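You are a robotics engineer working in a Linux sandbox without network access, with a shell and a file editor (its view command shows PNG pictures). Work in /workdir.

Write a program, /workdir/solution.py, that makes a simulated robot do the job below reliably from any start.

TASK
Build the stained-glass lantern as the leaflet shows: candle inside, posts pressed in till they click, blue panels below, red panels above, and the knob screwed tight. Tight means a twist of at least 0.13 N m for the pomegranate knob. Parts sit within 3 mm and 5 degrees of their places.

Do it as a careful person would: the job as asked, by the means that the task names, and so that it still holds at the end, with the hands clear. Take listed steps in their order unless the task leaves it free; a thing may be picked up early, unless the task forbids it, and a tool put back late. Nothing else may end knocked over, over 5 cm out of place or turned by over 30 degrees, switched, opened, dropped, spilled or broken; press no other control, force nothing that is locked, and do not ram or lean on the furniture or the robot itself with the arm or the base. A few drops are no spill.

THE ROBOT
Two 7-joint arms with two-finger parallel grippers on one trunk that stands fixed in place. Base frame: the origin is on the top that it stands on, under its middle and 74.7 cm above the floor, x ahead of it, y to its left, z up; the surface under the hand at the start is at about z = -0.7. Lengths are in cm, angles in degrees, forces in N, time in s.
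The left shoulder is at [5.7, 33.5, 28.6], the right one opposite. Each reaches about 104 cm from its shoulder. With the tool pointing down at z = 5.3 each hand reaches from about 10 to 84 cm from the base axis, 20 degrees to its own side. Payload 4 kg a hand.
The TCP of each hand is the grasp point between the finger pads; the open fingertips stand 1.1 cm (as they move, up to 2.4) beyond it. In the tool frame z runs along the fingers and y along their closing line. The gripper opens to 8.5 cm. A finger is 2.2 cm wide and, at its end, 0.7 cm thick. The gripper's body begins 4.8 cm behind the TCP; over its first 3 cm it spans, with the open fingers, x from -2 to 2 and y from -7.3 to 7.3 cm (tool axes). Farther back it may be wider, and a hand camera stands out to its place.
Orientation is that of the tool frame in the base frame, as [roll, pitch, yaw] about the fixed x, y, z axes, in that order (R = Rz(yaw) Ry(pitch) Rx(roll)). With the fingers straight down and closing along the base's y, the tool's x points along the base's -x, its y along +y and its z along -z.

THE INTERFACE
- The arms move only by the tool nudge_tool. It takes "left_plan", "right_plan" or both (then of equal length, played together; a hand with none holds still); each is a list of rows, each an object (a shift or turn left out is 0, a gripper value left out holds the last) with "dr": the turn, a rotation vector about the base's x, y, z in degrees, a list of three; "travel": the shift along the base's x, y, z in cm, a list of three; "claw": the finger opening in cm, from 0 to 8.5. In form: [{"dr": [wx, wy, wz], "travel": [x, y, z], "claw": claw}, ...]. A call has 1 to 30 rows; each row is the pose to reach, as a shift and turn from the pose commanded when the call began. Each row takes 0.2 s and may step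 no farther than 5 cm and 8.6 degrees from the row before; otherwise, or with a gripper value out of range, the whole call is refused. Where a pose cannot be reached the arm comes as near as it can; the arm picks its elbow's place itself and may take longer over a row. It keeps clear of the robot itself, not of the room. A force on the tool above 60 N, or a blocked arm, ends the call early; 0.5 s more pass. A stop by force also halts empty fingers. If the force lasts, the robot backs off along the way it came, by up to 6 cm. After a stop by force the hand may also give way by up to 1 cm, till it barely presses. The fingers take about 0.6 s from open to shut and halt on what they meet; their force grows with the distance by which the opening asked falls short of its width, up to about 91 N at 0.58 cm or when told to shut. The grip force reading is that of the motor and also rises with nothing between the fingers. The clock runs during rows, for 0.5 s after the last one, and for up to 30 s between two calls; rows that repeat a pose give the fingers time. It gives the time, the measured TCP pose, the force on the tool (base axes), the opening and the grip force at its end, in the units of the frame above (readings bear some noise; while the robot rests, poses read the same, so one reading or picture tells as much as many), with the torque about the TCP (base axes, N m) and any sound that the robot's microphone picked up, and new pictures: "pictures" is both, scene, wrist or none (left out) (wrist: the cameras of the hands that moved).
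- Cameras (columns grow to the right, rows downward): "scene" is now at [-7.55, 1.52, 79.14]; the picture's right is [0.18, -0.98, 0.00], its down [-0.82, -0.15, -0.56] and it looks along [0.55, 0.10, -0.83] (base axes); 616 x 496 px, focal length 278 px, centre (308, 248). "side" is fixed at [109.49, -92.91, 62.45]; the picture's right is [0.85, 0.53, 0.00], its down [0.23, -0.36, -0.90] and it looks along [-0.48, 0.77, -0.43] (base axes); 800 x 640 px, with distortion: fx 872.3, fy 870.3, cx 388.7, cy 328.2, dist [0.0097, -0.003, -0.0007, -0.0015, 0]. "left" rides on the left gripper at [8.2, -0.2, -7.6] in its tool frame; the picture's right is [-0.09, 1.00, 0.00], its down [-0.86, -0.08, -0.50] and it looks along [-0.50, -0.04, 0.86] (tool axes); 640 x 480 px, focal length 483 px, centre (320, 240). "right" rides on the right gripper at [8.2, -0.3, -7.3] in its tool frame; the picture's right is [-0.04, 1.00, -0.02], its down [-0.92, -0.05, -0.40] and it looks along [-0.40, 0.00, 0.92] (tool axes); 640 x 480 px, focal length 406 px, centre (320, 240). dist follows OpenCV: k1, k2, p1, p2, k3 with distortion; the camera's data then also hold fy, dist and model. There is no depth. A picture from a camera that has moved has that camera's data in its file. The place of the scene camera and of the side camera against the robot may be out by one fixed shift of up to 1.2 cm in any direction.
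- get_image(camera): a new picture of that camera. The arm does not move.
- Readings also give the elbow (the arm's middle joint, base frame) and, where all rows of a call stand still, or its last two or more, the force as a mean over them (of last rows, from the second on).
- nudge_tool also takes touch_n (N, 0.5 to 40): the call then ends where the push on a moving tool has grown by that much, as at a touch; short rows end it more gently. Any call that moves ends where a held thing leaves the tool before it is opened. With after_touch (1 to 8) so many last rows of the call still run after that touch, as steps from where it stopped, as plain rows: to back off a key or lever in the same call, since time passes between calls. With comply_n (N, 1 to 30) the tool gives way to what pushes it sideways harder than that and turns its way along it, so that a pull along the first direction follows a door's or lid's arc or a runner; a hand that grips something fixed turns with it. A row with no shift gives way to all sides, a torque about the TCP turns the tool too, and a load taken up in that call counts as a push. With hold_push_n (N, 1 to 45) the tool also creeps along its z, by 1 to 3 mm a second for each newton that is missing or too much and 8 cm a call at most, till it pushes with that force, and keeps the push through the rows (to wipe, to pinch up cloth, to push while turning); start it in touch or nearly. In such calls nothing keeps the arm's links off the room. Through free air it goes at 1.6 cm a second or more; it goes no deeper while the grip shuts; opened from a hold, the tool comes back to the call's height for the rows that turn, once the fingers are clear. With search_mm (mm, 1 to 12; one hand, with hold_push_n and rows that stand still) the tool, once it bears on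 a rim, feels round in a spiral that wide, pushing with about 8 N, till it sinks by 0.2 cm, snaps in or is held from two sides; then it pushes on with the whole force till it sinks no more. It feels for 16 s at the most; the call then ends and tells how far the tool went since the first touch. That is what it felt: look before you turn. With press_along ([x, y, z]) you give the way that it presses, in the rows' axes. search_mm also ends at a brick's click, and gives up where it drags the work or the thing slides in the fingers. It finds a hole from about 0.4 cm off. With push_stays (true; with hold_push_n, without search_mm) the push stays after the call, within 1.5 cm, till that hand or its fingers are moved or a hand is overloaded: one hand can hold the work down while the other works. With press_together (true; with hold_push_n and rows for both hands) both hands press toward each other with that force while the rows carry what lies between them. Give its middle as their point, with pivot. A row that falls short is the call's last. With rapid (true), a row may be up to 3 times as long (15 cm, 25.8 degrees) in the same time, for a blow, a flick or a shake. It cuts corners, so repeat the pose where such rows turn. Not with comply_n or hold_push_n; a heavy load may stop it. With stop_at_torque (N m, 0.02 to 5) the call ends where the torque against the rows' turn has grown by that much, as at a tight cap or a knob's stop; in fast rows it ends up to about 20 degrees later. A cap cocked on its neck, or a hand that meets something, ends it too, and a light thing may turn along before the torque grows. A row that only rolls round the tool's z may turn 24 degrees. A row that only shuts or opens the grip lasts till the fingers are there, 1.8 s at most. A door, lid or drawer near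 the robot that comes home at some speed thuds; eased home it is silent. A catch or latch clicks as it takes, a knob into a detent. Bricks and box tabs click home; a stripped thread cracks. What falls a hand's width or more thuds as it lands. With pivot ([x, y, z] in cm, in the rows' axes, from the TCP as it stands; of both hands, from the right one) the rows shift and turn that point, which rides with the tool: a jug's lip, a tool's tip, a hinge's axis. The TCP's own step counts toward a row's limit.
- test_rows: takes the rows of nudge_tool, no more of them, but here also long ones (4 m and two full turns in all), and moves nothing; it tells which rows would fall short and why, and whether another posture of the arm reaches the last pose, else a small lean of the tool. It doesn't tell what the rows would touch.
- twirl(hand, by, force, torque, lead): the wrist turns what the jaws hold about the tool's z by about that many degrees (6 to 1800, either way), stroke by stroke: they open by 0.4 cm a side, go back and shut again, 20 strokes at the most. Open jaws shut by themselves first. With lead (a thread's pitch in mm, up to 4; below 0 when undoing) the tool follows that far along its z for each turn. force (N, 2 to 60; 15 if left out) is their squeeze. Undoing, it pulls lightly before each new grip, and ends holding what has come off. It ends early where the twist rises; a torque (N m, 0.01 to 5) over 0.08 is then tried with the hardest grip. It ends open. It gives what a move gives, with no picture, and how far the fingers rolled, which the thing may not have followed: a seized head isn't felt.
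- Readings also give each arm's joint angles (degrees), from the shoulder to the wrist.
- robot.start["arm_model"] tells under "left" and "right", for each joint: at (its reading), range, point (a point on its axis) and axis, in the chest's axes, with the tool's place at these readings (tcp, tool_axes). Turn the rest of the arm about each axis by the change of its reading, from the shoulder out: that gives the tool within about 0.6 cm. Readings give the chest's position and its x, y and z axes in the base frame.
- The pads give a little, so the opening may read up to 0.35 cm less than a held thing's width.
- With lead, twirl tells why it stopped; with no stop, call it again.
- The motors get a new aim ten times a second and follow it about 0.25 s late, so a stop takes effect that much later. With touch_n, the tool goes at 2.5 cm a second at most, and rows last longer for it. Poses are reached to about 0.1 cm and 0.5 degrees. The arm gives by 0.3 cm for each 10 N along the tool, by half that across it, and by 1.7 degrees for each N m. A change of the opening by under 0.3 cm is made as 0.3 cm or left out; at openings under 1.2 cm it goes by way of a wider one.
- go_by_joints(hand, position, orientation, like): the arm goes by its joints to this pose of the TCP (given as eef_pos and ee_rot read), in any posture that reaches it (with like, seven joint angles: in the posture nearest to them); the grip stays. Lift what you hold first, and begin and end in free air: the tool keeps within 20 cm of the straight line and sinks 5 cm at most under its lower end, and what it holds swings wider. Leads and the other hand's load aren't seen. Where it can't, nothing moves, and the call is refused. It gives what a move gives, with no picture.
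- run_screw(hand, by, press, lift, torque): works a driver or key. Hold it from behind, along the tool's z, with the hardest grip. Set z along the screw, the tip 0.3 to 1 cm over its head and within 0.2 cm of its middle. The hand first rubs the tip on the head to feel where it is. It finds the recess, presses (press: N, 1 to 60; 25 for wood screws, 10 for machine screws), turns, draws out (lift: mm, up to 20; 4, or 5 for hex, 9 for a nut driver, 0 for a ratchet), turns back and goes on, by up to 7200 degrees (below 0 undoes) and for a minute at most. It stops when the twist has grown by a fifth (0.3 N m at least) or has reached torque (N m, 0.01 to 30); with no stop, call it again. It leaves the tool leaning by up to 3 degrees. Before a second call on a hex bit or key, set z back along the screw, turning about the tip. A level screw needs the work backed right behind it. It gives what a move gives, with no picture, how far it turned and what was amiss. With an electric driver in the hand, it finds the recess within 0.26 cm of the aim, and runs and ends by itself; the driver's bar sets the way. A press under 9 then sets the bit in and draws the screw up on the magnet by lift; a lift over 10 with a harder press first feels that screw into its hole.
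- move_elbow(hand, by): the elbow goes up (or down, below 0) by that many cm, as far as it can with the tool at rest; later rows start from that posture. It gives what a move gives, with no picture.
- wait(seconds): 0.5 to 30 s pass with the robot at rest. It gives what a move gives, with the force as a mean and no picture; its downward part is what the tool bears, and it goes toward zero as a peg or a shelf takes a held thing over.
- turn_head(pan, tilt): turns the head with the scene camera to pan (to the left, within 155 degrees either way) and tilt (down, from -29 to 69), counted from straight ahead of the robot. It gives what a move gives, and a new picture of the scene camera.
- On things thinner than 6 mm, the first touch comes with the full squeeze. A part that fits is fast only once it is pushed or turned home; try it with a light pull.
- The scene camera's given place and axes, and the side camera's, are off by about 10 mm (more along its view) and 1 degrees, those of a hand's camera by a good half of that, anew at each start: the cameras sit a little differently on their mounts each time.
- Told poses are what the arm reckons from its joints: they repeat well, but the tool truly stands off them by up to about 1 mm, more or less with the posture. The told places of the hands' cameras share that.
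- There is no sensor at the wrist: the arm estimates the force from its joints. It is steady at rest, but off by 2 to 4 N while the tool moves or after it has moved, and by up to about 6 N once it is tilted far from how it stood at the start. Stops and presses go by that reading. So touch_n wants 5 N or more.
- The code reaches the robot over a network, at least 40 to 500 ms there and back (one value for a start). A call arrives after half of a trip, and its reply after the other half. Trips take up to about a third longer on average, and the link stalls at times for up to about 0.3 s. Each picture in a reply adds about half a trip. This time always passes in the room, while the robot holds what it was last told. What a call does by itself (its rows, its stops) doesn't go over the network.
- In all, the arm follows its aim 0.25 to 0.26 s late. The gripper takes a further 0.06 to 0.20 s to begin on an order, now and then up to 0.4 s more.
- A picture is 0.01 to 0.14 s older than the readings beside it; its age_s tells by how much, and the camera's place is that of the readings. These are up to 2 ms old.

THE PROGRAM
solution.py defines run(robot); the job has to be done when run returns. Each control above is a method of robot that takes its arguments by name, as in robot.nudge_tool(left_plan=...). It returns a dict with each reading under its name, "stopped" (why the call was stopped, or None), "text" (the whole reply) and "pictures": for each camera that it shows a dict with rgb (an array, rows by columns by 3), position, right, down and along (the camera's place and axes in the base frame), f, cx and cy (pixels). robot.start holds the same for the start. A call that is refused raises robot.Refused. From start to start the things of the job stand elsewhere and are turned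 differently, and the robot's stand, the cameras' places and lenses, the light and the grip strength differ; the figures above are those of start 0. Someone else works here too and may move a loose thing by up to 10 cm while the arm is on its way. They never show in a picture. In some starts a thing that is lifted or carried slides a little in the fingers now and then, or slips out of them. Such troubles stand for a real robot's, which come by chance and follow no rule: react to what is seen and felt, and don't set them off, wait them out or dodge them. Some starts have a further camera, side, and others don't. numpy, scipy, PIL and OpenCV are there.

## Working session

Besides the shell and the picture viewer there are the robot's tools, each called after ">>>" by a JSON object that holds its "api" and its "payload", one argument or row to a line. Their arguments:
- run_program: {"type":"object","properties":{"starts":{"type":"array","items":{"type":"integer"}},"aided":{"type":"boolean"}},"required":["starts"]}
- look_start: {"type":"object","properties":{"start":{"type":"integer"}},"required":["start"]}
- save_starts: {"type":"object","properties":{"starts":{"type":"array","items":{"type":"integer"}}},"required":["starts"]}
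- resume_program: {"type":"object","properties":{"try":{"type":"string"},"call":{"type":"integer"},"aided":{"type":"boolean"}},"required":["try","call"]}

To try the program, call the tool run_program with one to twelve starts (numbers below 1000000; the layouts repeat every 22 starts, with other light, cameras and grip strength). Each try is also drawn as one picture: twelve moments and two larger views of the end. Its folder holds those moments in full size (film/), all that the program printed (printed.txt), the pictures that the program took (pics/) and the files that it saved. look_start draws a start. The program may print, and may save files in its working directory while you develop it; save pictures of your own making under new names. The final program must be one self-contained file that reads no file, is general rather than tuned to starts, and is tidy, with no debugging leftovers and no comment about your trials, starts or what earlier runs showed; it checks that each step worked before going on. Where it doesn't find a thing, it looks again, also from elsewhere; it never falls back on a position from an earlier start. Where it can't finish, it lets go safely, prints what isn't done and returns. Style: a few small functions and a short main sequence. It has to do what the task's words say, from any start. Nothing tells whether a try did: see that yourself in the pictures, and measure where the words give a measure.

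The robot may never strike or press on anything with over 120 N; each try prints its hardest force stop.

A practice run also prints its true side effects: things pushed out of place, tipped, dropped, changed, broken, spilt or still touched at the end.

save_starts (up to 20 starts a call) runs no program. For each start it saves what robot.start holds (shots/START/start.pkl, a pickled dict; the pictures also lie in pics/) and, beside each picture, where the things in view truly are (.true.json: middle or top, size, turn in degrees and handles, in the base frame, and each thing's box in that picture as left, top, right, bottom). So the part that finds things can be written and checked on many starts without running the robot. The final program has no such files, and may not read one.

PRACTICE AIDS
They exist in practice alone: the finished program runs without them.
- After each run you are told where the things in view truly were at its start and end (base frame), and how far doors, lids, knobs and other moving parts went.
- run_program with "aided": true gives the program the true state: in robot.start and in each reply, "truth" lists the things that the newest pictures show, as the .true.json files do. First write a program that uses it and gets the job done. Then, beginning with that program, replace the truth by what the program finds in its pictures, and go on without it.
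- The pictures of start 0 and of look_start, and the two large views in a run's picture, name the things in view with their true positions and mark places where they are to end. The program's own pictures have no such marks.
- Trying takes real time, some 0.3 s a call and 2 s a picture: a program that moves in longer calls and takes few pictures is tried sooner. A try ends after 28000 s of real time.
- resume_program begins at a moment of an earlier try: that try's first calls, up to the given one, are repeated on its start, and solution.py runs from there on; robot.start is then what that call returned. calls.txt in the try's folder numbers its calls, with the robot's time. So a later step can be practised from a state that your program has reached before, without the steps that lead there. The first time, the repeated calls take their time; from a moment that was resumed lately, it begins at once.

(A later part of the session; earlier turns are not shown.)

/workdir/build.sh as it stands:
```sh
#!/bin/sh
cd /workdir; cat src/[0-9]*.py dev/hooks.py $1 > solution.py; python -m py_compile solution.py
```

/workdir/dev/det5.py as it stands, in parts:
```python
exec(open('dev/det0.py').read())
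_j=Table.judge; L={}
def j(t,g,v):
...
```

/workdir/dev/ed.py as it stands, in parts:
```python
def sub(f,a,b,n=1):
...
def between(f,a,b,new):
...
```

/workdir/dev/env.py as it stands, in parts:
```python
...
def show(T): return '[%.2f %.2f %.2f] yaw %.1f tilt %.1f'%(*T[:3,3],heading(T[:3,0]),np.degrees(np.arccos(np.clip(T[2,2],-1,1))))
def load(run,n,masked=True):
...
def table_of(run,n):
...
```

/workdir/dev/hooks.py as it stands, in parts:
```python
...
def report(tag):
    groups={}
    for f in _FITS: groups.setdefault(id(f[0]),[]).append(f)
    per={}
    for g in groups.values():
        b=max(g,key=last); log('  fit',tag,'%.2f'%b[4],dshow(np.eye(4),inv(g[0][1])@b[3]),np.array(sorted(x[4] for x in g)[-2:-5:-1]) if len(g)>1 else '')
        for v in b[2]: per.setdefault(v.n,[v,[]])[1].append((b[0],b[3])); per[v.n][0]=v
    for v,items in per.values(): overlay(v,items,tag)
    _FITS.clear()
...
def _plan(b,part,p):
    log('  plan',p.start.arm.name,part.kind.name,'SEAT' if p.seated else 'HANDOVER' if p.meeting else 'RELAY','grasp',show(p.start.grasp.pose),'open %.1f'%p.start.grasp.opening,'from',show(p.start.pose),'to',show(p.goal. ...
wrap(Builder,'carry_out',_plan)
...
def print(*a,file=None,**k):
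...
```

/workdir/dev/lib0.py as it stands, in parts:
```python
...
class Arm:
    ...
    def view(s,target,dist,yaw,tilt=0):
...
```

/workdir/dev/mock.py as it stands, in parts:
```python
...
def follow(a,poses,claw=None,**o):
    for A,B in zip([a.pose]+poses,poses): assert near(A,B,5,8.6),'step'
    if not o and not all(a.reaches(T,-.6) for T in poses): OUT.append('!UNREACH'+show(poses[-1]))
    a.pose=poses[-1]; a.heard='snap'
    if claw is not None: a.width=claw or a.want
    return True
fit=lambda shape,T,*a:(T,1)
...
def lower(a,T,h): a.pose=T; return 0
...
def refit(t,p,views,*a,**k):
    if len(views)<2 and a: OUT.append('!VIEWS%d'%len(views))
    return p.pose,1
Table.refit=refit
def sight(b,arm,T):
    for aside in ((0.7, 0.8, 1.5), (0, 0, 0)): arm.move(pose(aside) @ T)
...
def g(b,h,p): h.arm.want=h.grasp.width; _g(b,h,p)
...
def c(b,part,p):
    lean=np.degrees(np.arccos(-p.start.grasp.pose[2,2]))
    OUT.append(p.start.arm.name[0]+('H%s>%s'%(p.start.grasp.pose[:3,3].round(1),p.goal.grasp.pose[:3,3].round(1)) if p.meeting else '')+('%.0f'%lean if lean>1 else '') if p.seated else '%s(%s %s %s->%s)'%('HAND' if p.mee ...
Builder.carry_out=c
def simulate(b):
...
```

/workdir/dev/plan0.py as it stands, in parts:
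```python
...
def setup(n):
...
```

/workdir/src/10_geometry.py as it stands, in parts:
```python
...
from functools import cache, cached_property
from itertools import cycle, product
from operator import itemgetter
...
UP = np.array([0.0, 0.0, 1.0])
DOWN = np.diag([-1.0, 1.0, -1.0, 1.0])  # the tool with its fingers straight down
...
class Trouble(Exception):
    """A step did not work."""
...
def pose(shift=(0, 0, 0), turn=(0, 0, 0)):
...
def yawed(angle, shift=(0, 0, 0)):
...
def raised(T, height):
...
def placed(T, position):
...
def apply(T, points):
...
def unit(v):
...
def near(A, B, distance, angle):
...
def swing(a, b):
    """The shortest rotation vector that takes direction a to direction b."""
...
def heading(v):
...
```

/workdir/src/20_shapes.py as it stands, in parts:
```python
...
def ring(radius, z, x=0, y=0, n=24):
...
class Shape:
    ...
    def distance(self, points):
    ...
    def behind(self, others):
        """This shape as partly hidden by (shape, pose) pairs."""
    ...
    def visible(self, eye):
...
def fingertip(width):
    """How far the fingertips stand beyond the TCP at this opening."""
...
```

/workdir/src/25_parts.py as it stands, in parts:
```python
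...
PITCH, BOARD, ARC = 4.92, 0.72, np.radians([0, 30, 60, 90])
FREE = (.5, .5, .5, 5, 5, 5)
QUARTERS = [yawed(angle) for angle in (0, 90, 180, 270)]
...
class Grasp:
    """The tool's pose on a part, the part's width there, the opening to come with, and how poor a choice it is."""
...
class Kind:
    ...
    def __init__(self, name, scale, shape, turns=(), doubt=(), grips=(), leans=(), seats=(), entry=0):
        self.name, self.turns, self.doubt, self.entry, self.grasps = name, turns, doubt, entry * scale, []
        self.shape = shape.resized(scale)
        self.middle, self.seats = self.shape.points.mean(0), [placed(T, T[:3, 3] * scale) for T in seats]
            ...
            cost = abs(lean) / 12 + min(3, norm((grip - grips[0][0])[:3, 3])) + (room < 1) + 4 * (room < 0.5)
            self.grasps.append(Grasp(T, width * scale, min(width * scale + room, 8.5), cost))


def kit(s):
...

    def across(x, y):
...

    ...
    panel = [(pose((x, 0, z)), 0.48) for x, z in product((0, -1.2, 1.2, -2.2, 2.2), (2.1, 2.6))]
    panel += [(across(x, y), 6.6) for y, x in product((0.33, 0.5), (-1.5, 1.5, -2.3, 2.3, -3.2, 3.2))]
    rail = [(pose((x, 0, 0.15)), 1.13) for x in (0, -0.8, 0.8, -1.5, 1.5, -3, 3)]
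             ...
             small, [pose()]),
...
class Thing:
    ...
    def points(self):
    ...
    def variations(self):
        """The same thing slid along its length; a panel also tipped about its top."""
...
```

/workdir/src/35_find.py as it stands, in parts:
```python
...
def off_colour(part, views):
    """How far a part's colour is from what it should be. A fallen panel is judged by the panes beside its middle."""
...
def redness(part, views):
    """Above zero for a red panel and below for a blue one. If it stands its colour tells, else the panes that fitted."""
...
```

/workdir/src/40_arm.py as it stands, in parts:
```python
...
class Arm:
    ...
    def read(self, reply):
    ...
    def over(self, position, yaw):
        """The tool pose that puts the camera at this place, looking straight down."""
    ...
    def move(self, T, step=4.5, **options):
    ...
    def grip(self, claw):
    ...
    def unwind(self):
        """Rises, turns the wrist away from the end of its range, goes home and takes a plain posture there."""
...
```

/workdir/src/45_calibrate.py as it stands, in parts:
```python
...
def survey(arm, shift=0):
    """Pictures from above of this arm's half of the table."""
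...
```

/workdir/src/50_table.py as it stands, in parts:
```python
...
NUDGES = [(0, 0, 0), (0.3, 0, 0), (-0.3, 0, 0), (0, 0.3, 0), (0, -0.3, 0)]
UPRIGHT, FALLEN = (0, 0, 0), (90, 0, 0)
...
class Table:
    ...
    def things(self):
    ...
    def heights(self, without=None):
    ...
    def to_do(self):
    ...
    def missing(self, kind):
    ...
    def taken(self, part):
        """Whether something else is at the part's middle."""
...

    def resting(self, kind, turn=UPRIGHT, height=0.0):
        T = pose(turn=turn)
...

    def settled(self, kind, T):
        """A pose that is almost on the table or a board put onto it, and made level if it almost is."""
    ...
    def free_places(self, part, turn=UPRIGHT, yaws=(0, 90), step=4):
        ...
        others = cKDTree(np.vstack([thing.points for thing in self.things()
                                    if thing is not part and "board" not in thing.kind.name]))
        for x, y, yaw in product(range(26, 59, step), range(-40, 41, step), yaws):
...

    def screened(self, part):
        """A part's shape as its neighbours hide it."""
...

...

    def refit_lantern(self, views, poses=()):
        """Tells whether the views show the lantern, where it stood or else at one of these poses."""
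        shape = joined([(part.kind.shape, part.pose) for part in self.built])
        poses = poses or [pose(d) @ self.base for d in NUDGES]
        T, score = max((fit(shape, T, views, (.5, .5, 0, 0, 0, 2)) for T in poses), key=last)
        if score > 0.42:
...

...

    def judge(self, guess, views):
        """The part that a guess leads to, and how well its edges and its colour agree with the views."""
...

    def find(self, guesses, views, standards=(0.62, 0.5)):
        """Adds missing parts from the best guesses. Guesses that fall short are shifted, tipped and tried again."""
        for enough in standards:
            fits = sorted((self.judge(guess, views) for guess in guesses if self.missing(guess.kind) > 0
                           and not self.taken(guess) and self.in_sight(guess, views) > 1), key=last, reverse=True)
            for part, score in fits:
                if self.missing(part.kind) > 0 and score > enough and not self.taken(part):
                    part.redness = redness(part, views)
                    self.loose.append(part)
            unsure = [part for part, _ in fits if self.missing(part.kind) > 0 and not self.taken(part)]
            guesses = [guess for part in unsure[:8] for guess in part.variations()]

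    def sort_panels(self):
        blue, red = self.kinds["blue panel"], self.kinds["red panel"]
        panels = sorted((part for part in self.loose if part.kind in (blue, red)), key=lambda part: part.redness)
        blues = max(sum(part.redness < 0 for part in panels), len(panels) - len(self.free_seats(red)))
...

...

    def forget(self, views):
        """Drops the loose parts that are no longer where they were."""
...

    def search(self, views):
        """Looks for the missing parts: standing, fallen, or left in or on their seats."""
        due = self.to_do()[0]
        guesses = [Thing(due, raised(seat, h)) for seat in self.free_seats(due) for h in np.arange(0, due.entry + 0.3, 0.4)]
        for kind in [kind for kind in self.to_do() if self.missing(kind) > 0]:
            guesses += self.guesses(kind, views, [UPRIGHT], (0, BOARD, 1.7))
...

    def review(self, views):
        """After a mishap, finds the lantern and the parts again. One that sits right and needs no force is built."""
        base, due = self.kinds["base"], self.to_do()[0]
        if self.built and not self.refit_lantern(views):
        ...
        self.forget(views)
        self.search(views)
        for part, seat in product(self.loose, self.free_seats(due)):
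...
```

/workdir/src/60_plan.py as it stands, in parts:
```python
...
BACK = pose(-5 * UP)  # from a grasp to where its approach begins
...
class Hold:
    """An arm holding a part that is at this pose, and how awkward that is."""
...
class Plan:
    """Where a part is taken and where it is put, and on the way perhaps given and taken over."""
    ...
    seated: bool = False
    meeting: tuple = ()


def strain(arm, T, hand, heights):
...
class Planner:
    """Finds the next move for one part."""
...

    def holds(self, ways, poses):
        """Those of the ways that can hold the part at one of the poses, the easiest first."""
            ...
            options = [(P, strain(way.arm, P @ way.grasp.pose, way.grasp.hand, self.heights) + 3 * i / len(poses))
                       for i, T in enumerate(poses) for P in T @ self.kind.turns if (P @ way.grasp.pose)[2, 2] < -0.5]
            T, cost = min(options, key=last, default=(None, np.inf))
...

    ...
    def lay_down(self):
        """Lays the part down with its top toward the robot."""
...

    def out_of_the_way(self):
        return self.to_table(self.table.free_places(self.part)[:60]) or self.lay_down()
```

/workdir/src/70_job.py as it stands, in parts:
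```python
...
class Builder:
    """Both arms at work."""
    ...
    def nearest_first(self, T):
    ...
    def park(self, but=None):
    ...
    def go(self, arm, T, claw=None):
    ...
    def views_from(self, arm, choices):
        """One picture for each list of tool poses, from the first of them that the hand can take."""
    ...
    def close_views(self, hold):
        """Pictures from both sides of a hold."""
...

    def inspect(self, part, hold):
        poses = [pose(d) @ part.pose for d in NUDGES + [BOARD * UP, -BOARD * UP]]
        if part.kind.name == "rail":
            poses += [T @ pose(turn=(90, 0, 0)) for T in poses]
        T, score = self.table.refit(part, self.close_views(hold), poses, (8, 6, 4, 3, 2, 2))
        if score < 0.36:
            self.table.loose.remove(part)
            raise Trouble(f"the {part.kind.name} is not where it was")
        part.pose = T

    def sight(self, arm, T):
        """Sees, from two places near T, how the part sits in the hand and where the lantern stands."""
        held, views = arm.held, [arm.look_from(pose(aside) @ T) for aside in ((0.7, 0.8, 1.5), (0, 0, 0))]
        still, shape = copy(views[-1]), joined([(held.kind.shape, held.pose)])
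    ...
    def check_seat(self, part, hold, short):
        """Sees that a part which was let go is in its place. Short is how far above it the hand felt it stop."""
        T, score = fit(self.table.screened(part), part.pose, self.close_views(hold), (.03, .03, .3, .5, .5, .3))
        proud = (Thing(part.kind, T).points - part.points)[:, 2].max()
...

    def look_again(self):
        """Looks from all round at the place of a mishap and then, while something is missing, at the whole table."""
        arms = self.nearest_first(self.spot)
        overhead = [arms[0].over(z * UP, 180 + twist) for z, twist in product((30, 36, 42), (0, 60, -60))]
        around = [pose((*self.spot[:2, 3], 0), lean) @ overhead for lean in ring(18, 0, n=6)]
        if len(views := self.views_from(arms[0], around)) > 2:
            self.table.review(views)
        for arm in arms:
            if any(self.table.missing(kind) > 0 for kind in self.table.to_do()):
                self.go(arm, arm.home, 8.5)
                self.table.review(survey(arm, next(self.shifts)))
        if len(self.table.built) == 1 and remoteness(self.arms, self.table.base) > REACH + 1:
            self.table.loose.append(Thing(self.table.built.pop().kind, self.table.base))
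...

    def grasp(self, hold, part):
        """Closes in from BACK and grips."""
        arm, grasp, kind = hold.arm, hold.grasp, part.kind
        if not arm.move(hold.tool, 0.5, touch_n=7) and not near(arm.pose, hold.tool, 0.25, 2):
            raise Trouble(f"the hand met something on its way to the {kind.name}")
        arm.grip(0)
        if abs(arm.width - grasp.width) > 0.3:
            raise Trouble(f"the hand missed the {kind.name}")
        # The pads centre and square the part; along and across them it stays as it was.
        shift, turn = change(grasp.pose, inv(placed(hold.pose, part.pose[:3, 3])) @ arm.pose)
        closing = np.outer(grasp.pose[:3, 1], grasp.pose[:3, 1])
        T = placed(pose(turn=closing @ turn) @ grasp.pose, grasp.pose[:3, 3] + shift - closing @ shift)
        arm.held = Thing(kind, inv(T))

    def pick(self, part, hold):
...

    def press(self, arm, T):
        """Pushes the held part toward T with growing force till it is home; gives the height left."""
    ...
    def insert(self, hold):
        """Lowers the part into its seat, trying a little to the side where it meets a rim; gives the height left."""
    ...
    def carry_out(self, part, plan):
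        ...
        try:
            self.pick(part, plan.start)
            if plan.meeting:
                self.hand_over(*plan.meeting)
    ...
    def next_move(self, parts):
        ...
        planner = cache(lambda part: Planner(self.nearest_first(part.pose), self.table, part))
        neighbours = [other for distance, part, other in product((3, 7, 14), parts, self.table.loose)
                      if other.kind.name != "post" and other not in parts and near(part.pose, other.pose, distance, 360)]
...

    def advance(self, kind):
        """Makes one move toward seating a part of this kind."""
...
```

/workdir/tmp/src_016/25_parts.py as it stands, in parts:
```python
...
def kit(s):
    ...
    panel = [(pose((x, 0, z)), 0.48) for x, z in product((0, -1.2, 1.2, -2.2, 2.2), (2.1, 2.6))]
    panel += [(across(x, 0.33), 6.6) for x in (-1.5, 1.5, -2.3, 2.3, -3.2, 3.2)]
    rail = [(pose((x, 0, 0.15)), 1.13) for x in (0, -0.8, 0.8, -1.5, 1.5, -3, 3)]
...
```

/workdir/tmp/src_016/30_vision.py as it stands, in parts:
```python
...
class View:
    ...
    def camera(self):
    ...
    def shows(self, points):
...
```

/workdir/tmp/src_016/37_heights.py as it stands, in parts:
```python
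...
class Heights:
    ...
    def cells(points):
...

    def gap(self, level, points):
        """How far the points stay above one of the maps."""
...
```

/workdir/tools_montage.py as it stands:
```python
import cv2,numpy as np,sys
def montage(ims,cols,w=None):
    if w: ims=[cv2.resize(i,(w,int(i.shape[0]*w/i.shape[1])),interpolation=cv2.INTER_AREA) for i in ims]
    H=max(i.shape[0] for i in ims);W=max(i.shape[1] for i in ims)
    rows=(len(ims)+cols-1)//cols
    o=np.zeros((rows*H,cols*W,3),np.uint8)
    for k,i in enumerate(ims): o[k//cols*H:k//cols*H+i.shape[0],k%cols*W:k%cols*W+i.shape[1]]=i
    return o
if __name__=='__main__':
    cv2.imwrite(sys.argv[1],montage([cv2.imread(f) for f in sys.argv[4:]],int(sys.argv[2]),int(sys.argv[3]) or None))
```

```bash
cd /workdir && cut -c1-170 runs/019_start36/log.txt | sed 's/stops so far.*N \///' | tail -n +2
```

```text
  7   15   TRUE [56.3, -22.1, 3.2] 96.0 0 [-0.1, 6.5]
 10   21     r  {} [56.27, -22.04, 7.63] F [-1.4, -1.4, 2.7] w 0.47 39.2 
 14   33     r  {'touch_n': 6} [42.56, -3.97, 5.57] F [-2.1, 0.9, 4.0] w 0.47 39.3 stopped in row 14: touch
 14   33    left [ 0.03  0.03 -0.02] of 2.0
 15   35     r  {} [42.56, -3.97, 5.56] F [-1.9, 1.0, 3.8] w 2.01 0.0 
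 20   44   TRUE [44.8, -4.1, -0.6] 90.0 90 [-0.8, -0.4]
 22   51     r  {'touch_n': 6} [44.85, -5.6, 0.65] F [-0.6, -0.2, 2.0] w 7.44 0.6 stopped in row 15: touch
 22   51    left [ 0.05  0.   -0.06] of 2.0
 22   51 TABLE -0.85
 23   52     r  {} [44.84, -5.6, 0.64] F [-0.5, 0.0, 1.2] w 8.53 0.0 
 23   52 TRIAL fast 0.2
 26   58   TRUE [44.8, -4.1, -0.6] 90.0 90 [-0.8, -0.4]
 29   67     r  {} [44.88, -5.41, 2.01] F [-1.6, 0.5, 16.5] w 0.0 32.7 
 29   67   gripped tip -0.38
 30   68     r  {} [44.84, -5.63, 3.13] F [-0.5, 0.4, 0.0] w 0.0 34.4 stopped in row 4: the held thing left the tool; the commanded pose is now the measured one
 32   70   TRUE [46.1, -4.2, -0.6] 90.0 90 [-0.8, -0.4]
 32   70   lifted tip 0.72 w 0.00
 33   71     r  {} [44.88, -5.67, 3.12] F [-1.6, -1.2, 0.8] w 8.53 0.2 
 33   71 TRIAL fast 0.1
 36   77   TRUE [46.1, -4.2, -0.6] 90.0 90 [-0.8, -0.4]
 39   85     r  {} [46.12, -5.66, 1.01] F [-1.3, 1.2, 0.9] w 6.51 42.7 
 39   85   gripped tip -0.76
 42   89   TRUE [46.1, -4.2, 1.4] 90.0 90 [1.2, 1.6]
 42   89   lifted tip 1.24 w 6.51
 43   93     r  {'touch_n': 6} [46.15, -5.6, 0.98] F [-0.9, 1.9, 2.1] w 6.51 43.3 stopped in row 14: touch
 43   93    left [ 0.03  0.06 -0.03] of 2.0
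 44   94     r  {} [46.15, -5.59, 0.98] F [-0.6, 2.0, 1.0] w 8.53 0.0 
 44   94 TRIAL fast 0
 47  101   TRUE [46.1, -4.2, -0.6] 90.0 90 [-0.8, -0.4]
 50  109     r  {} [46.1, -5.7, 0.96] F [0.5, -0.8, 3.5] w 6.51 42.1 
 50  109   gripped tip -0.81
 53  113   TRUE [46.0, -4.2, 1.3] 90.0 90 [1.1, 1.6]
 53  113   lifted tip 1.11 w 6.51
 54  117     r  {'touch_n': 6} [46.1, -5.66, 0.97] F [0.6, -0.2, 0.5] w 6.51 42.8 stopped in row 15: touch
 54  117    left [0.   0.04 0.01] of 2.0
 55  118     r  {} [46.1, -5.66, 0.96] F [0.8, 0.0, -0.1] w 8.53 0.0 
 55  118 TRIAL slow 0.2
 58  124   TRUE [46.1, -4.1, -0.6] 90.0 90 [-0.8, -0.4]
 61  131     r  {} [46.12, -5.56, 1.13] F [-1.7, 0.6, 2.0] w 7.44 0.1 
 62  132     r  {} [46.12, -5.55, 1.13] F [-1.8, 0.6, 2.1] w 7.13 0.0 
 63  133     r  {} [46.12, -5.56, 1.12] F [-1.7, 0.6, 2.0] w 6.73 0.0 
 64  134     r  {} [46.13, -5.48, 1.38] F [-1.5, 0.7, 1.4] w 6.45 0.3 stopped in row 2: the held thing left the tool; the commanded pose is now the measured one
 65  136     r  {} [46.37, -5.39, 2.04] F [-1.3, -0.6, 10.6] w 0.0 32.6 
 65  136   gripped tip -0.35
 66  138     r  {} [46.15, -5.51, 3.39] F [-0.9, -0.7, -2.8] w 0.0 30.9 stopped in row 4: the held thing left the tool; the commanded pose is now the measured one
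 68  140   TRUE [44.0, -3.8, -0.6] 89.0 90 [-0.8, -0.4]
 68  140   lifted tip 0.97 w 0.00
 69  141     r  {} [46.11, -5.5, 3.38] F [-1.8, -0.3, 1.2] w 8.53 0.1 
 69  141 TRIAL slow 0.1
 72  147   TRUE [44.0, -3.8, -0.6] 89.0 90 [-0.8, -0.4]
 75  154     r  {} [44.02, -5.28, 1.05] F [-0.4, -0.3, 1.2] w 7.41 0.0 
 76  155     r  {} [44.03, -5.29, 1.05] F [-0.3, -0.3, 1.3] w 7.13 0.1 
 77  155     r  {} [44.03, -5.29, 1.04] F [-0.4, -0.3, 1.3] w 6.73 0.2 
 78  156     r  {} [44.03, -5.29, 1.06] F [-0.2, 0.0, 1.6] w 6.57 19.9 
 79  157     r  {} [44.03, -5.29, 1.07] F [-0.4, -0.3, 1.8] w 6.57 41.1 
 79  157   gripped tip -0.68
 82  162   TRUE [44.0, -3.8, 1.2] 89.0 89 [0.8, 1.7]
 82  162   lifted tip 1.23 w 6.48
 83  165     r  {'touch_n': 6} [44.15, -5.24, 1.4] F [-2.2, -1.1, 1.3] w 6.48 38.4 stopped in row 13: touch
 83  165    left [0.12 0.05 0.33] of 2.0
 84  166     r  {} [44.14, -5.24, 1.39] F [-2.2, -0.9, 0.3] w 8.53 0.1 
 84  166 TRIAL slow 0
 87  173   TRUE [44.2, -3.8, -0.6] 89.0 90 [-0.8, -0.4]
 90  180     r  {} [44.18, -5.32, 0.85] F [-0.2, -0.1, 1.9] w 7.44 0.0 
 91  181     r  {} [44.18, -5.32, 0.85] F [-0.1, -0.3, 2.0] w 7.04 0.1 
 92  182     r  {} [44.18, -5.31, 0.88] F [-0.1, -0.6, 2.1] w 6.73 0.2 
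 93  183     r  {} [44.15, -5.29, 0.96] F [-0.8, -1.7, 5.1] w 6.51 16.7 
 94  184     r  {} [44.15, -5.29, 0.98] F [-0.4, -1.3, 3.7] w 6.51 41.2 
 94  184   gripped tip -0.79
 97  189   TRUE [44.2, -3.7, 1.3] 89.0 90 [1.0, 1.5]
 97  189   lifted tip 1.05 w 6.51
 98  193     r  {'touch_n': 6} [44.18, -5.25, 0.97] F [-1.5, 2.4, 1.0] w 6.51 41.1 stopped in row 15: touch
 98  193    left [ 0.03  0.04 -0.01] of 2.0
 99  194     r  {} [44.18, -5.25, 0.96] F [-1.4, 2.3, 0.6] w 8.53 0.2 
 99  194 TRIAL slow -0.1
102  200   TRUE [44.2, -3.7, -0.6] 89.0 90 [-0.8, -0.4]
105  207     r  {} [44.19, -5.18, 0.86] F [0.0, -1.9, 0.5] w 7.44 0.1 
106  208     r  {} [44.18, -5.18, 0.86] F [-0.2, -1.9, 0.5] w 7.04 0.1 
107  209     r  {} [44.19, -5.17, 0.88] F [0.7, -1.6, 0.7] w 6.73 0.6 
108  210     r  {} [44.25, -5.17, 0.95] F [0.8, -0.9, 1.3] w 6.57 16.4 
109  211     r  {} [44.25, -5.16, 0.96] F [1.0, -0.4, 1.7] w 6.51 40.8 
109  211   gripped tip -0.81
112  215   TRUE [44.2, -3.7, 1.2] 89.0 90 [1.0, 1.5]
112  215   lifted tip 1.01 w 6.51
113  220     r  {'touch_n': 6} [44.23, -5.15, 0.95] F [-0.7, 0.0, 0.9] w 6.51 40.8 stopped in row 15: touch
113  220    left [-0.02  0.01 -0.01] of 2.0
114  221     r  {} [44.23, -5.15, 0.95] F [-0.5, 0.1, 0.3] w 8.53 0.0 
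114  221 TRIAL touch
117  227   TRUE [44.3, -3.7, -0.6] 89.0 90 [-0.8, -0.4]
119  235     r  {'touch_n': 6} [44.3, -5.2, 0.78] F [-1.0, -1.3, 1.6] w 7.04 0.8 stopped in row 15: touch
119  235    left [ 0.03 -0.   -0.01] of 2.0
120  237     r  {} [44.3, -5.17, 0.95] F [-1.7, -0.4, 3.7] w 6.51 42.0 
120  237   gripped tip -0.82
123  241   TRUE [44.3, -3.7, 1.2] 89.0 90 [1.0, 1.5]
123  241   lifted tip 1.04 w 6.51
124  245     r  {'touch_n': 6} [44.31, -5.1, 0.96] F [-1.9, 0.8, 1.8] w 6.51 43.0 stopped in row 15: touch
124  245    left [0.01 0.07 0.01] of 2.0
125  246     r  {} [44.31, -5.1, 0.95] F [-1.4, 0.8, 1.2] w 8.53 0.0 
125  246 PRINT calls 125 wall 246
```

```bash
cd /workdir && ls runs/018_start24/o42[5-8]* && python dev/m.py 2 800 None runs/018_start24/o42[5-8]*; cat dev/cal6.py; python - <<'EOF'
exec(open('dev/env.py').read())
for n in (426,428):
    v=load('018_start24',n); print(v.camera[:3,3],show(v.tool),[(x['centre'],x['yaw']) for x in v.truth if 'rail' in x['name']])
EOF
```

```text
runs/018_start24/o426_inspect.jpg
runs/018_start24/o428_inspect.jpg
exec(open('/workdir/dev/env.py').read())
import re
for r in sys.argv[1:]:
  E={}
  for l in open(f'runs/{r}/log.txt'):
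    m=re.match(r' *(\d+) .*plan (\w+) (\w+ panel|rail|candle) .*from \[(\S+) (\S+) (\S+)\]',l)
    if not m: continue
    n=int(m[1]); sn=max(k for k in (int(f[-7:-4]) for f in glob.glob(f'runs/{r}/s*.pkl')) if k<n); t=table_of(r,sn)
    p=min(t.loose,key=lambda p:norm(p.pose[:2,3]-[float(m[4]),float(m[5])])); vs=[load(r,n-2),load(r,n)]
    if abs(p.pose[2,2])<.9: continue
    mid=lambda T:apply(T,(p.kind.shape.points.max(0)+p.kind.shape.points.min(0))/2)
    c=np.array(min(vs[1].truth,key=lambda x:norm(x['centre']-mid(p.pose)))['centre']); sh=t.screened(p)
    for name,sp in (('z.02',(.5,.5,.02,.1,.1,5,0)),('z.5',(.5,.5,.5,.1,.1,5,0)),('free',(.5,.5,.5,5,5,5,0)),('scale',(.5,.5,.5,.1,.1,5,.02))):
        P=lambda q:p.pose@pose(q[:3],q[3:6])
        q,s=solve([(sh,v,lambda q,v:inv(v.camera)@P(q)@scaled(1+q[6])) for v in vs],sp,(8,6,4,3,2,2))
        E.setdefault((m[3][-5:],name),[]).append([*((mid(P(q))-c)@vs[1].tool[:3,:3]),*q[3:5],q[6],s])
  for k,e in E.items(): print(r[-7:],k,len(e),np.mean(e,0),np.std(e,0)[:5])
[ 38.788 -42.72   18.766] [34.59 -36.10 11.49] yaw -62.2 tilt 179.8 [([40.9, -38.0, 1.3], 103.0), ([40.9, -33.0, 1.3], 118.0), ([52.0, 6.7, 10.0], 17.0), ([58.2, 3.4, 10.0], -72.0)]
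[ 51.138 -36.2    18.697] [46.98 -29.53 11.44] yaw -62.2 tilt 179.7 [([40.9, -38.0, 1.3], 103.0), ([40.9, -33.0, 1.3], 118.0), ([52.0, 6.7, 10.0], 17.0), ([58.2, 3.4, 10.0], -72.0)]
```

View /tmp/m.png

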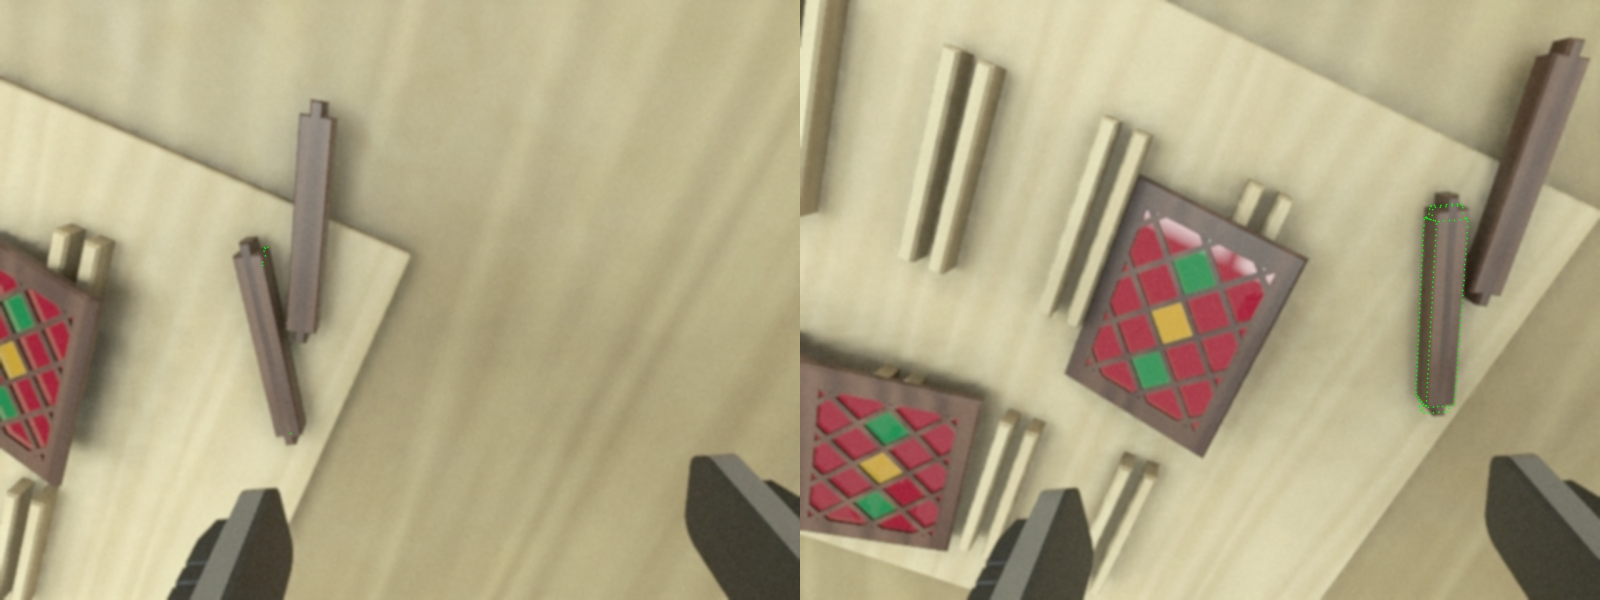

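```bash
cd /workdir && export OMP_NUM_THREADS=1 OPENBLAS_NUM_THREADS=1 && cat > tmp/e.py <<'EOF'
import sys; sys.path.insert(0,'dev')
from ed import *
T='src/50_table.py'; P='src/25_parts.py'; J='src/70_job.py'; L='src/60_plan.py'; H='src/37_heights.py'
sub(P,'[(across(x, y), 6.6) for y, x in product((0.33, 0.5), (-1.5, 1.5, -2.3, 2.3, -3.2, 3.2))]','[(across(x, 0.33), 6.6) for x in (-1.5, 1.5, -2.3, 2.3, -3.2, 3.2)]')
between(T,'    def screened','    def refit_lantern','''    def screened(self, part, T):
        """A part's shape as its neighbours hide it at this pose."""
        close = [thing for thing in self.things() if norm((thing.pose - T)[:2, 3]) < (35 if thing in self.fixtures else 9)]
        return part.kind.shape.behind([(thing.kind.shape, inv(T) @ thing.pose) for thing in close if thing is not part])

    def in_sight(self, part, views):
        """Whether at least two of the views show most of the part."""
        shape = self.screened(part, part.pose)
        eyes = [apply(inv(part.pose), view.camera[:3, 3]) for view in views if view.shows(part.points)]
        return sum(len(shape.visible(eye)) > 0.55 * len(part.kind.shape.visible(eye)) for eye in eyes) > 1

    def boards(self):
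        return [thing for thing in self.fixtures if "board" in thing.kind.name]

    def sunk(self, part):
        """The share of a part's edges that would lie inside the table or a board."""
        under = part.points * [1, 1, 0] + (self.level + 0.3) * UP
        on_board = sum(board.kind.shape.distance(apply(inv(board.pose), under)) < 0 for board in self.boards())
        return np.mean(part.points[:, 2] < self.level + BOARD * on_board - 0.3)

    def refit(self, part, views, poses=(), reaches=(5, 4, 3, 2, 2)):
        """A part as the views show it, starting from its own or from these poses, and how well it fits."""
        fits, doubt = [], part.kind.doubt if abs(part.pose[2, 2]) > 0.999 else FREE
        for start in poses or [part.pose]:
            T, score = fit(self.screened(part, start), start, views, doubt, reaches)
            seen = Thing(part.kind, self.settled(part.kind, T))
            fits.append((seen, score - off_colour(seen, views) - 0.3 * self.sunk(seen)))
        return max(fits, key=last)

''')
sub(T,'''        poses = poses or [pose(d) @ self.base for d in NUDGES]
        T, score = max((fit(shape, T, views, (.5, .5, 0, 0, 0, 2)) for T in poses), key=last)''','''        poses = poses or [pose(d) @ self.base for d in NUDGES]
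        T, score = max((fit(shape, T, views, (.5, .5, 0, 0, 0, 2)) for T in poses), key=last)''')
sub(T,'''if thing is not part and "board" not in thing.kind.name]''','''if thing is not part and thing not in self.boards()]''')
between(T,'    def judge','    def sort_panels','''    def find(self, guesses, views, standards=(0.62, 0.5)):
        """Adds missing parts from the best guesses. Guesses that fall short are shifted, tipped and tried again."""
        def possible(part):
            return self.missing(part.kind) > 0 and not self.taken(part) and self.in_sight(part, views)

        for enough in standards:
            fits = sorted((self.refit(guess, views) for guess in filter(possible, guesses)), key=last, reverse=True)
            for part, score in fits:
                if score > enough and possible(part):
                    part.redness = redness(part, views)
                    self.loose.append(part)
            unsure = islice((part for part, _ in fits if possible(part)), 8)
            guesses = [guess for part in unsure for guess in part.variations()]

''')
sub('src/10_geometry.py','import cycle, product','import cycle, islice, product')
between(T,'    def forget','    def search','''    def refresh(self, views):
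        """Fits the things in sight anew, and forgets the loose parts that are no longer where they were."""
        base = self.kinds["base"]
        if self.built and sum(view.shows(Thing(base, self.base).points) for view in views) > 1 and not self.refit_lantern(views):
            self.refit_lantern(views, [T for guess in self.guesses(base, views, [UPRIGHT], [0]) for T in guess.pose @ QUARTERS])
        for board in [board for board in self.boards() if self.in_sight(board, views)]:
            board.pose = fit(board.kind.shape, board.pose, views, (1, 1, 0, 0, 0, 1), (12, 8, 5, 3, 2))[0]
        for part in [part for part in self.loose if self.in_sight(part, views)]:
            seen, score = self.refit(part, views)
            part.pose = seen.pose
            if score < 0.45:
                self.loose.remove(part)

''')
between(T,'        base, due = self.kinds','        self.search(views)','''        due = self.to_do()[0]
        self.refresh(views)
''')
sub(H,'''    def gap(self''','''    def bed(self, face):
        """The height at which the middle of a flat face comes to rest when it is let down, and its normal then."""
        middle, ground = face.mean(0), np.c_[face[:, :2], self.close[self.cells(face)]]
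        planes = ConvexHull(np.r_[ground, [middle - 20 * UP]]).equations
        return min(((middle[2] - (n[:3] @ middle + n[3]) / n[2], n[:3]) for n in planes if n[2] > 0.1), key=itemgetter(0))

    def gap(self''')
sub(L,'''    meeting: tuple = ()
''','''    meeting: tuple = ()
    sliding: bool = False
''')
sub(L,'''    def out_of_the_way''','''    def slid(self, direction):
        """The poses that a fallen panel goes through when it is slid along, up to where it would bump into something."""
        T, up = self.part.pose, np.sign(self.part.pose[2, 1])
        face = self.table.size * np.array(list(product(np.linspace(-4.1, 4.1, 30), [-0.235 * up], np.linspace(-3.1, 3.1, 24))))
        for _ in range(20):
            T = pose(0.5 * unit(direction * [1, 1, 0])) @ T
            if self.heights.gap(self.heights.close, apply(T, face)) < -0.35:
                return
            height, normal = self.heights.bed(apply(T, face))
            T = placed(pose(turn=swing(up * T[:3, 1], normal)) @ T, (*T[:2, 3], height + 0.24))
            yield T

    def slide(self):
        """Slides a fallen panel with the fingertips to the nearest place around which it can be taken."""
        P = self.part.pose
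        if "panel" not in self.kind.name or not self.part.fallen:
            return None
        tips = [yawed(heading(P[:3, 0]) + a, P[:3, 3] + (fingertip(1.5) + 0.6) * UP) @ DOWN for a in (90, -90)]
        starts = self.holds([Hold(arm, Grasp(inv(P) @ T, 1.5, 1.5, 0), P) for arm, T in product(self.arms, tips)], [P], [np.eye(4)])
        ways, options = [way for way in self.ways if way.grasp.cost < 5], []
        for direction in np.r_[P[:3, ::2].T, -P[:3, ::2].T]:
            good = [(i, T) for i, T in enumerate(self.slid(direction)) if self.holds(ways, [T])]
            options += [middle for first, middle, third in zip(good, good[1:], good[2:]) if third[0] - first[0] == 2]
        for (_, T), start in product(sorted(options, key=itemgetter(0)), starts):
            if self.holds([start], [placed(P, T[:3, 3])], [np.eye(4)]):
                return Plan(start, Hold(start.arm, start.grasp, T), sliding=True)

    def out_of_the_way''')
sub(L,'''[:60]) or self.lay_down()
''','''[:60]) or self.lay_down() or self.slide()
''')
sub(L,'def holds(self, ways, poses):','def holds(self, ways, poses, turns=()):')
sub(L,'for P in T @ self.kind.turns if','for P in T @ (turns or self.kind.turns) if')
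between(J,'    def inspect','    def sight','''    def inspect(self, part, hold):
        poses = [pose(d) @ part.pose for d in NUDGES + [BOARD * UP, -BOARD * UP]]
        if part.kind.name == "rail":
            poses += [T @ pose(turn=FALLEN) for T in poses]
        elif part.fallen:
            poses += [part.pose @ pose(d * UP, (a, 0, 0)) for d, a in product((-1.2, -0.6, 0, 0.6, 1.2), (-12, 0, 12))]
        seen, score = self.table.refit(part, self.close_views(hold), poses, (8, 6, 4, 3, 2, 2))
        if score < 0.36:
            self.table.loose.remove(part)
            raise Trouble(f"the {part.kind.name} is not where it was")
        part.pose = seen.pose

''')
sub(J,'self.table.screened(part), part.pose','self.table.screened(part, part.pose), part.pose')
between(J,'    def look_again','        if len(self.table.built) == 1','''    def look_again(self):
        """Looks from all round at the place of a mishap and at that half of the table; if need be, at the other half."""
        arms = self.nearest_first(self.spot)
        overhead = [arms[0].over(z * UP, 180 + twist) for z, twist in product((30, 36, 42), (0, 60, -60))]
        around = self.views_from(arms[0], [pose((*self.spot[:2, 3], 0), lean) @ overhead for lean in ring(18, 0, n=6)])
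        for arm in arms:
            self.park()
            arm.unwind()
            self.table.review(survey(arm, next(self.shifts)) + around)
            if all(self.table.missing(kind) <= 0 for kind in self.table.to_do()):
                break
''')
between(J,'    def grasp(self','        # The pads centre','''    def grasp(self, hold, part):
        """Closes in and grips. To hold a panel by its edges, the fingertips have to bear on what it lies on."""
        arm, grasp, kind = hold.arm, hold.grasp, part.kind
        by_edges = grasp.width > 6
        arm.move(hold.tool @ pose(0.45 * by_edges * UP), 0.3 if by_edges else 0.5, touch_n=7)
        if (inv(hold.tool) @ arm.pose)[2, 3] < -0.25 or not near(arm.pose, hold.tool, 0.7, 2):
            raise Trouble(f"the hand met something on its way to the {kind.name}")
        if by_edges:
            arm.grip(grasp.width - 0.15)
        arm.grip(0)
        if abs(arm.width - grasp.width) > 0.3 or arm.reply[arm.name + "_gripper_force"] < 10:
            raise Trouble(f"the hand missed the {kind.name}")
''')
sub(P,'''            self.grasps.append(Grasp(T, width * scale, min(width * scale + room, 8.5), cost))''','''            if width + room < 8:
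                self.grasps.append(Grasp(T, width * scale, width * scale + room, cost))''')
sub(J,'''    def press(self''','''    def slide(self, part, start, goal):
        arm = start.arm
        self.go(arm, raised(start.tool, 2), start.grasp.opening)
        arm.lower(raised(start.tool, -0.5), 2.5)
        arm.move(pose((goal.pose - start.pose)[:3, 3] * [1, 1, 0]) @ arm.pose, 0.25, hold_push_n=6)
        arm.move(arm.pose @ BACK, 1.5)
        part.pose = goal.pose

    def press(self''')
sub(J,'''        try:
            self.pick(part, plan.start)''','''        if plan.sliding:
            return self.slide(part, plan.start, plan.goal)
        try:
            self.pick(part, plan.start)''')
between(J,'        neighbours = [other','    def advance','''        methods = Planner.to_seat, Planner.to_seat_by_other_hand, Planner.to_better_place, Planner.slide
        for method, part in chain(product(methods, parts), zip(cycle([Planner.out_of_the_way]), self.table.neighbours(parts))):
            if plan := method(planner(part)):
                return part, plan
        for part in parts:  # they may have been seen wrongly
            self.spot = part.pose
            self.table.loose.remove(part)
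        raise Trouble(f"no {self.table.to_do()[0].name} is found where a hand can take it")

''')
sub('src/10_geometry.py','import cycle,','import chain, cycle,')
sub(T,'''    def resting(self''','''    def neighbours(self, parts):
        """The loose parts, other than posts, that lie close to these, and then those close to them."""
        queue = list(parts)
        for part in queue:
            gaps = {other: part.kind.shape.distance(apply(inv(part.pose), other.points)).min() for other in self.loose}
            for other in sorted(gaps, key=gaps.get):
                if gaps[other] < 3 and other not in queue and other.kind.name != "post":
                    queue.append(other)
                    yield other

    def resting(self''')
for f in ('dev/rev.py','dev/det5.py'):
    sub(f,'Table.judge','Table.refit',0)
sub('dev/mock.py','return p.pose,1','return p,1')
sub('dev/mock.py',"if claw is not None:","a.reply={**a.reply,a.name+'_gripper_force':50}\n    if claw is not None:")
sub('dev/mock.py',"'HAND' if p.meeting else","'HAND' if p.meeting else 'SLIDE' if p.sliding else")
sub('dev/hooks.py',"'SEAT' if p.seated else 'HANDOVER' if p.meeting else 'RELAY'","('SEAT' if p.seated else 'SLIDE' if p.sliding else 'RELAY')+' HANDOVER'*bool(p.meeting)")
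sub('dev/hooks.py',"groups.setdefault(id(f[0]),[])","groups.setdefault(len(f[0].points),[])")
EOF
python tmp/e.py; cat > tmp/a.py <<'EOF'
import sys
exec(open('dev/mock.py').read().split("if __name__")[0])
b,_=setup(24); t=b.table=table_of('018_start24',253)
_s=Builder.slide
def s(b,p,s,g): print('slide',show(s.pose),show(g.pose)); _s(b,p,s,g)
Builder.slide=s
t0=time.time(); print(simulate(b),time.time()-t0)
t=b.table=table_of('018_start24',331); t.loose=[Thing(t.kinds[n],*x) for n,*x in pickle.load(open('tmp/rev.pkl','rb'))]; t.fixtures=[Thing(t.kinds[n],*x) for n,*x in pickle.load(open('tmp/revf.pkl','rb'))]
t0=time.time(); print(simulate(b),time.time()-t0)
EOF
cat >> dev/rev.py <<'EOF'
pickle.dump([(p.kind.name,p.pose,p.redness) for p in t.fixtures],open('tmp/revf.pkl','wb')); print([show(b.pose) for b in t.boards()],show(t.base))
EOF
python dev/rev.py 018_start24 282 296-331; python tmp/a.py
```

```text
296-331 110s 706 missing {'red panel': 2} built 9
  gone [('red panel', array([ 46., -29.])), ('rail', array([ 40., -33.])), ('rail', array([ 40., -38.])), ('blue panel', array([ 47., -18.])), ('red panel', array([ 53., -18.])), ('red panel', array([ 59., -18.])), ('red panel', array([ 64., -18.]))]
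  new blue panel [49.78 -17.41 2.17] yaw 87.8 tilt 89.5 0.66
  new rail [40.84 -32.85 1.37] yaw 118.0 tilt 0.0 0.62
  new rail [40.88 -37.88 1.37] yaw 103.6 tilt 0.0 0.59
  new red panel [50.00 -28.93 2.06] yaw 87.9 tilt 108.0 0.57
  new red panel [59.15 -18.30 2.18] yaw 91.2 tilt 81.9 0.58
  not red panel [65.29 -17.99 2.19] yaw 87.3 tilt 90.6 0.53
  not red panel [65.29 -17.99 2.18] yaw 87.3 tilt 90.2 0.53
  not frame [55.81 24.81 0.80] yaw 16.4 tilt 0.0 0.83
['[48.00 30.09 0.08] yaw 12.6 tilt 0.0', '[52.23 -24.58 0.08] yaw -2.0 tilt 0.0'] [53.31 2.12 0.08] yaw 17.4 tilt 0.0
slide [47.06 -17.91 2.15] yaw 90.9 tilt 69.9 [48.06 -17.89 2.18] yaw 91.0 tilt 80.6
slide [53.15 -17.92 2.14] yaw 90.3 tilt 87.2 [54.15 -17.91 2.23] yaw 90.3 tilt 83.2
slide [58.41 -18.28 2.23] yaw 91.9 tilt 81.1 [59.41 -18.25 2.39] yaw 91.6 tilt 79.6
U r SLIDE(r blue panel [ 47. -18.]->[ 48. -18.]) lH[-3.2  1.5  0. ]>[-1.2  0.   4.5]90 r20 r r r r SLIDE(r red panel [ 53. -18.]->[ 54. -18.]) lH[3.2 1.5 0. ]>[1.2 0.  4.5]90 SLIDE(r red panel [ 58. -18.]->[ 59. -18.]) lH[3.2 1.5 0. ]>[-1.2  0.   4.5]90 rH[-3.2  1.5  0. ]>[-1.2  0.   4.5]90 l l l 29.295061349868774
slide [50.00 -28.93 2.06] yaw 87.9 tilt 108.0 [48.50 -28.88 2.02] yaw 88.2 tilt 90.0
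rH[3.2 1.5 0. ]>[-1.2  0.   4.5]90 r20 r r r rH[3.6 1.6 0. ]>[-1.2  0.   4. ]90 SLIDE(r red panel [ 50. -29.]->[ 48. -29.]) rH[-3.2  1.5  0. ]>[-1.2  0.   4.5]90 FAIL red panel no red panel is found where a hand can take it 9.865095138549805
```

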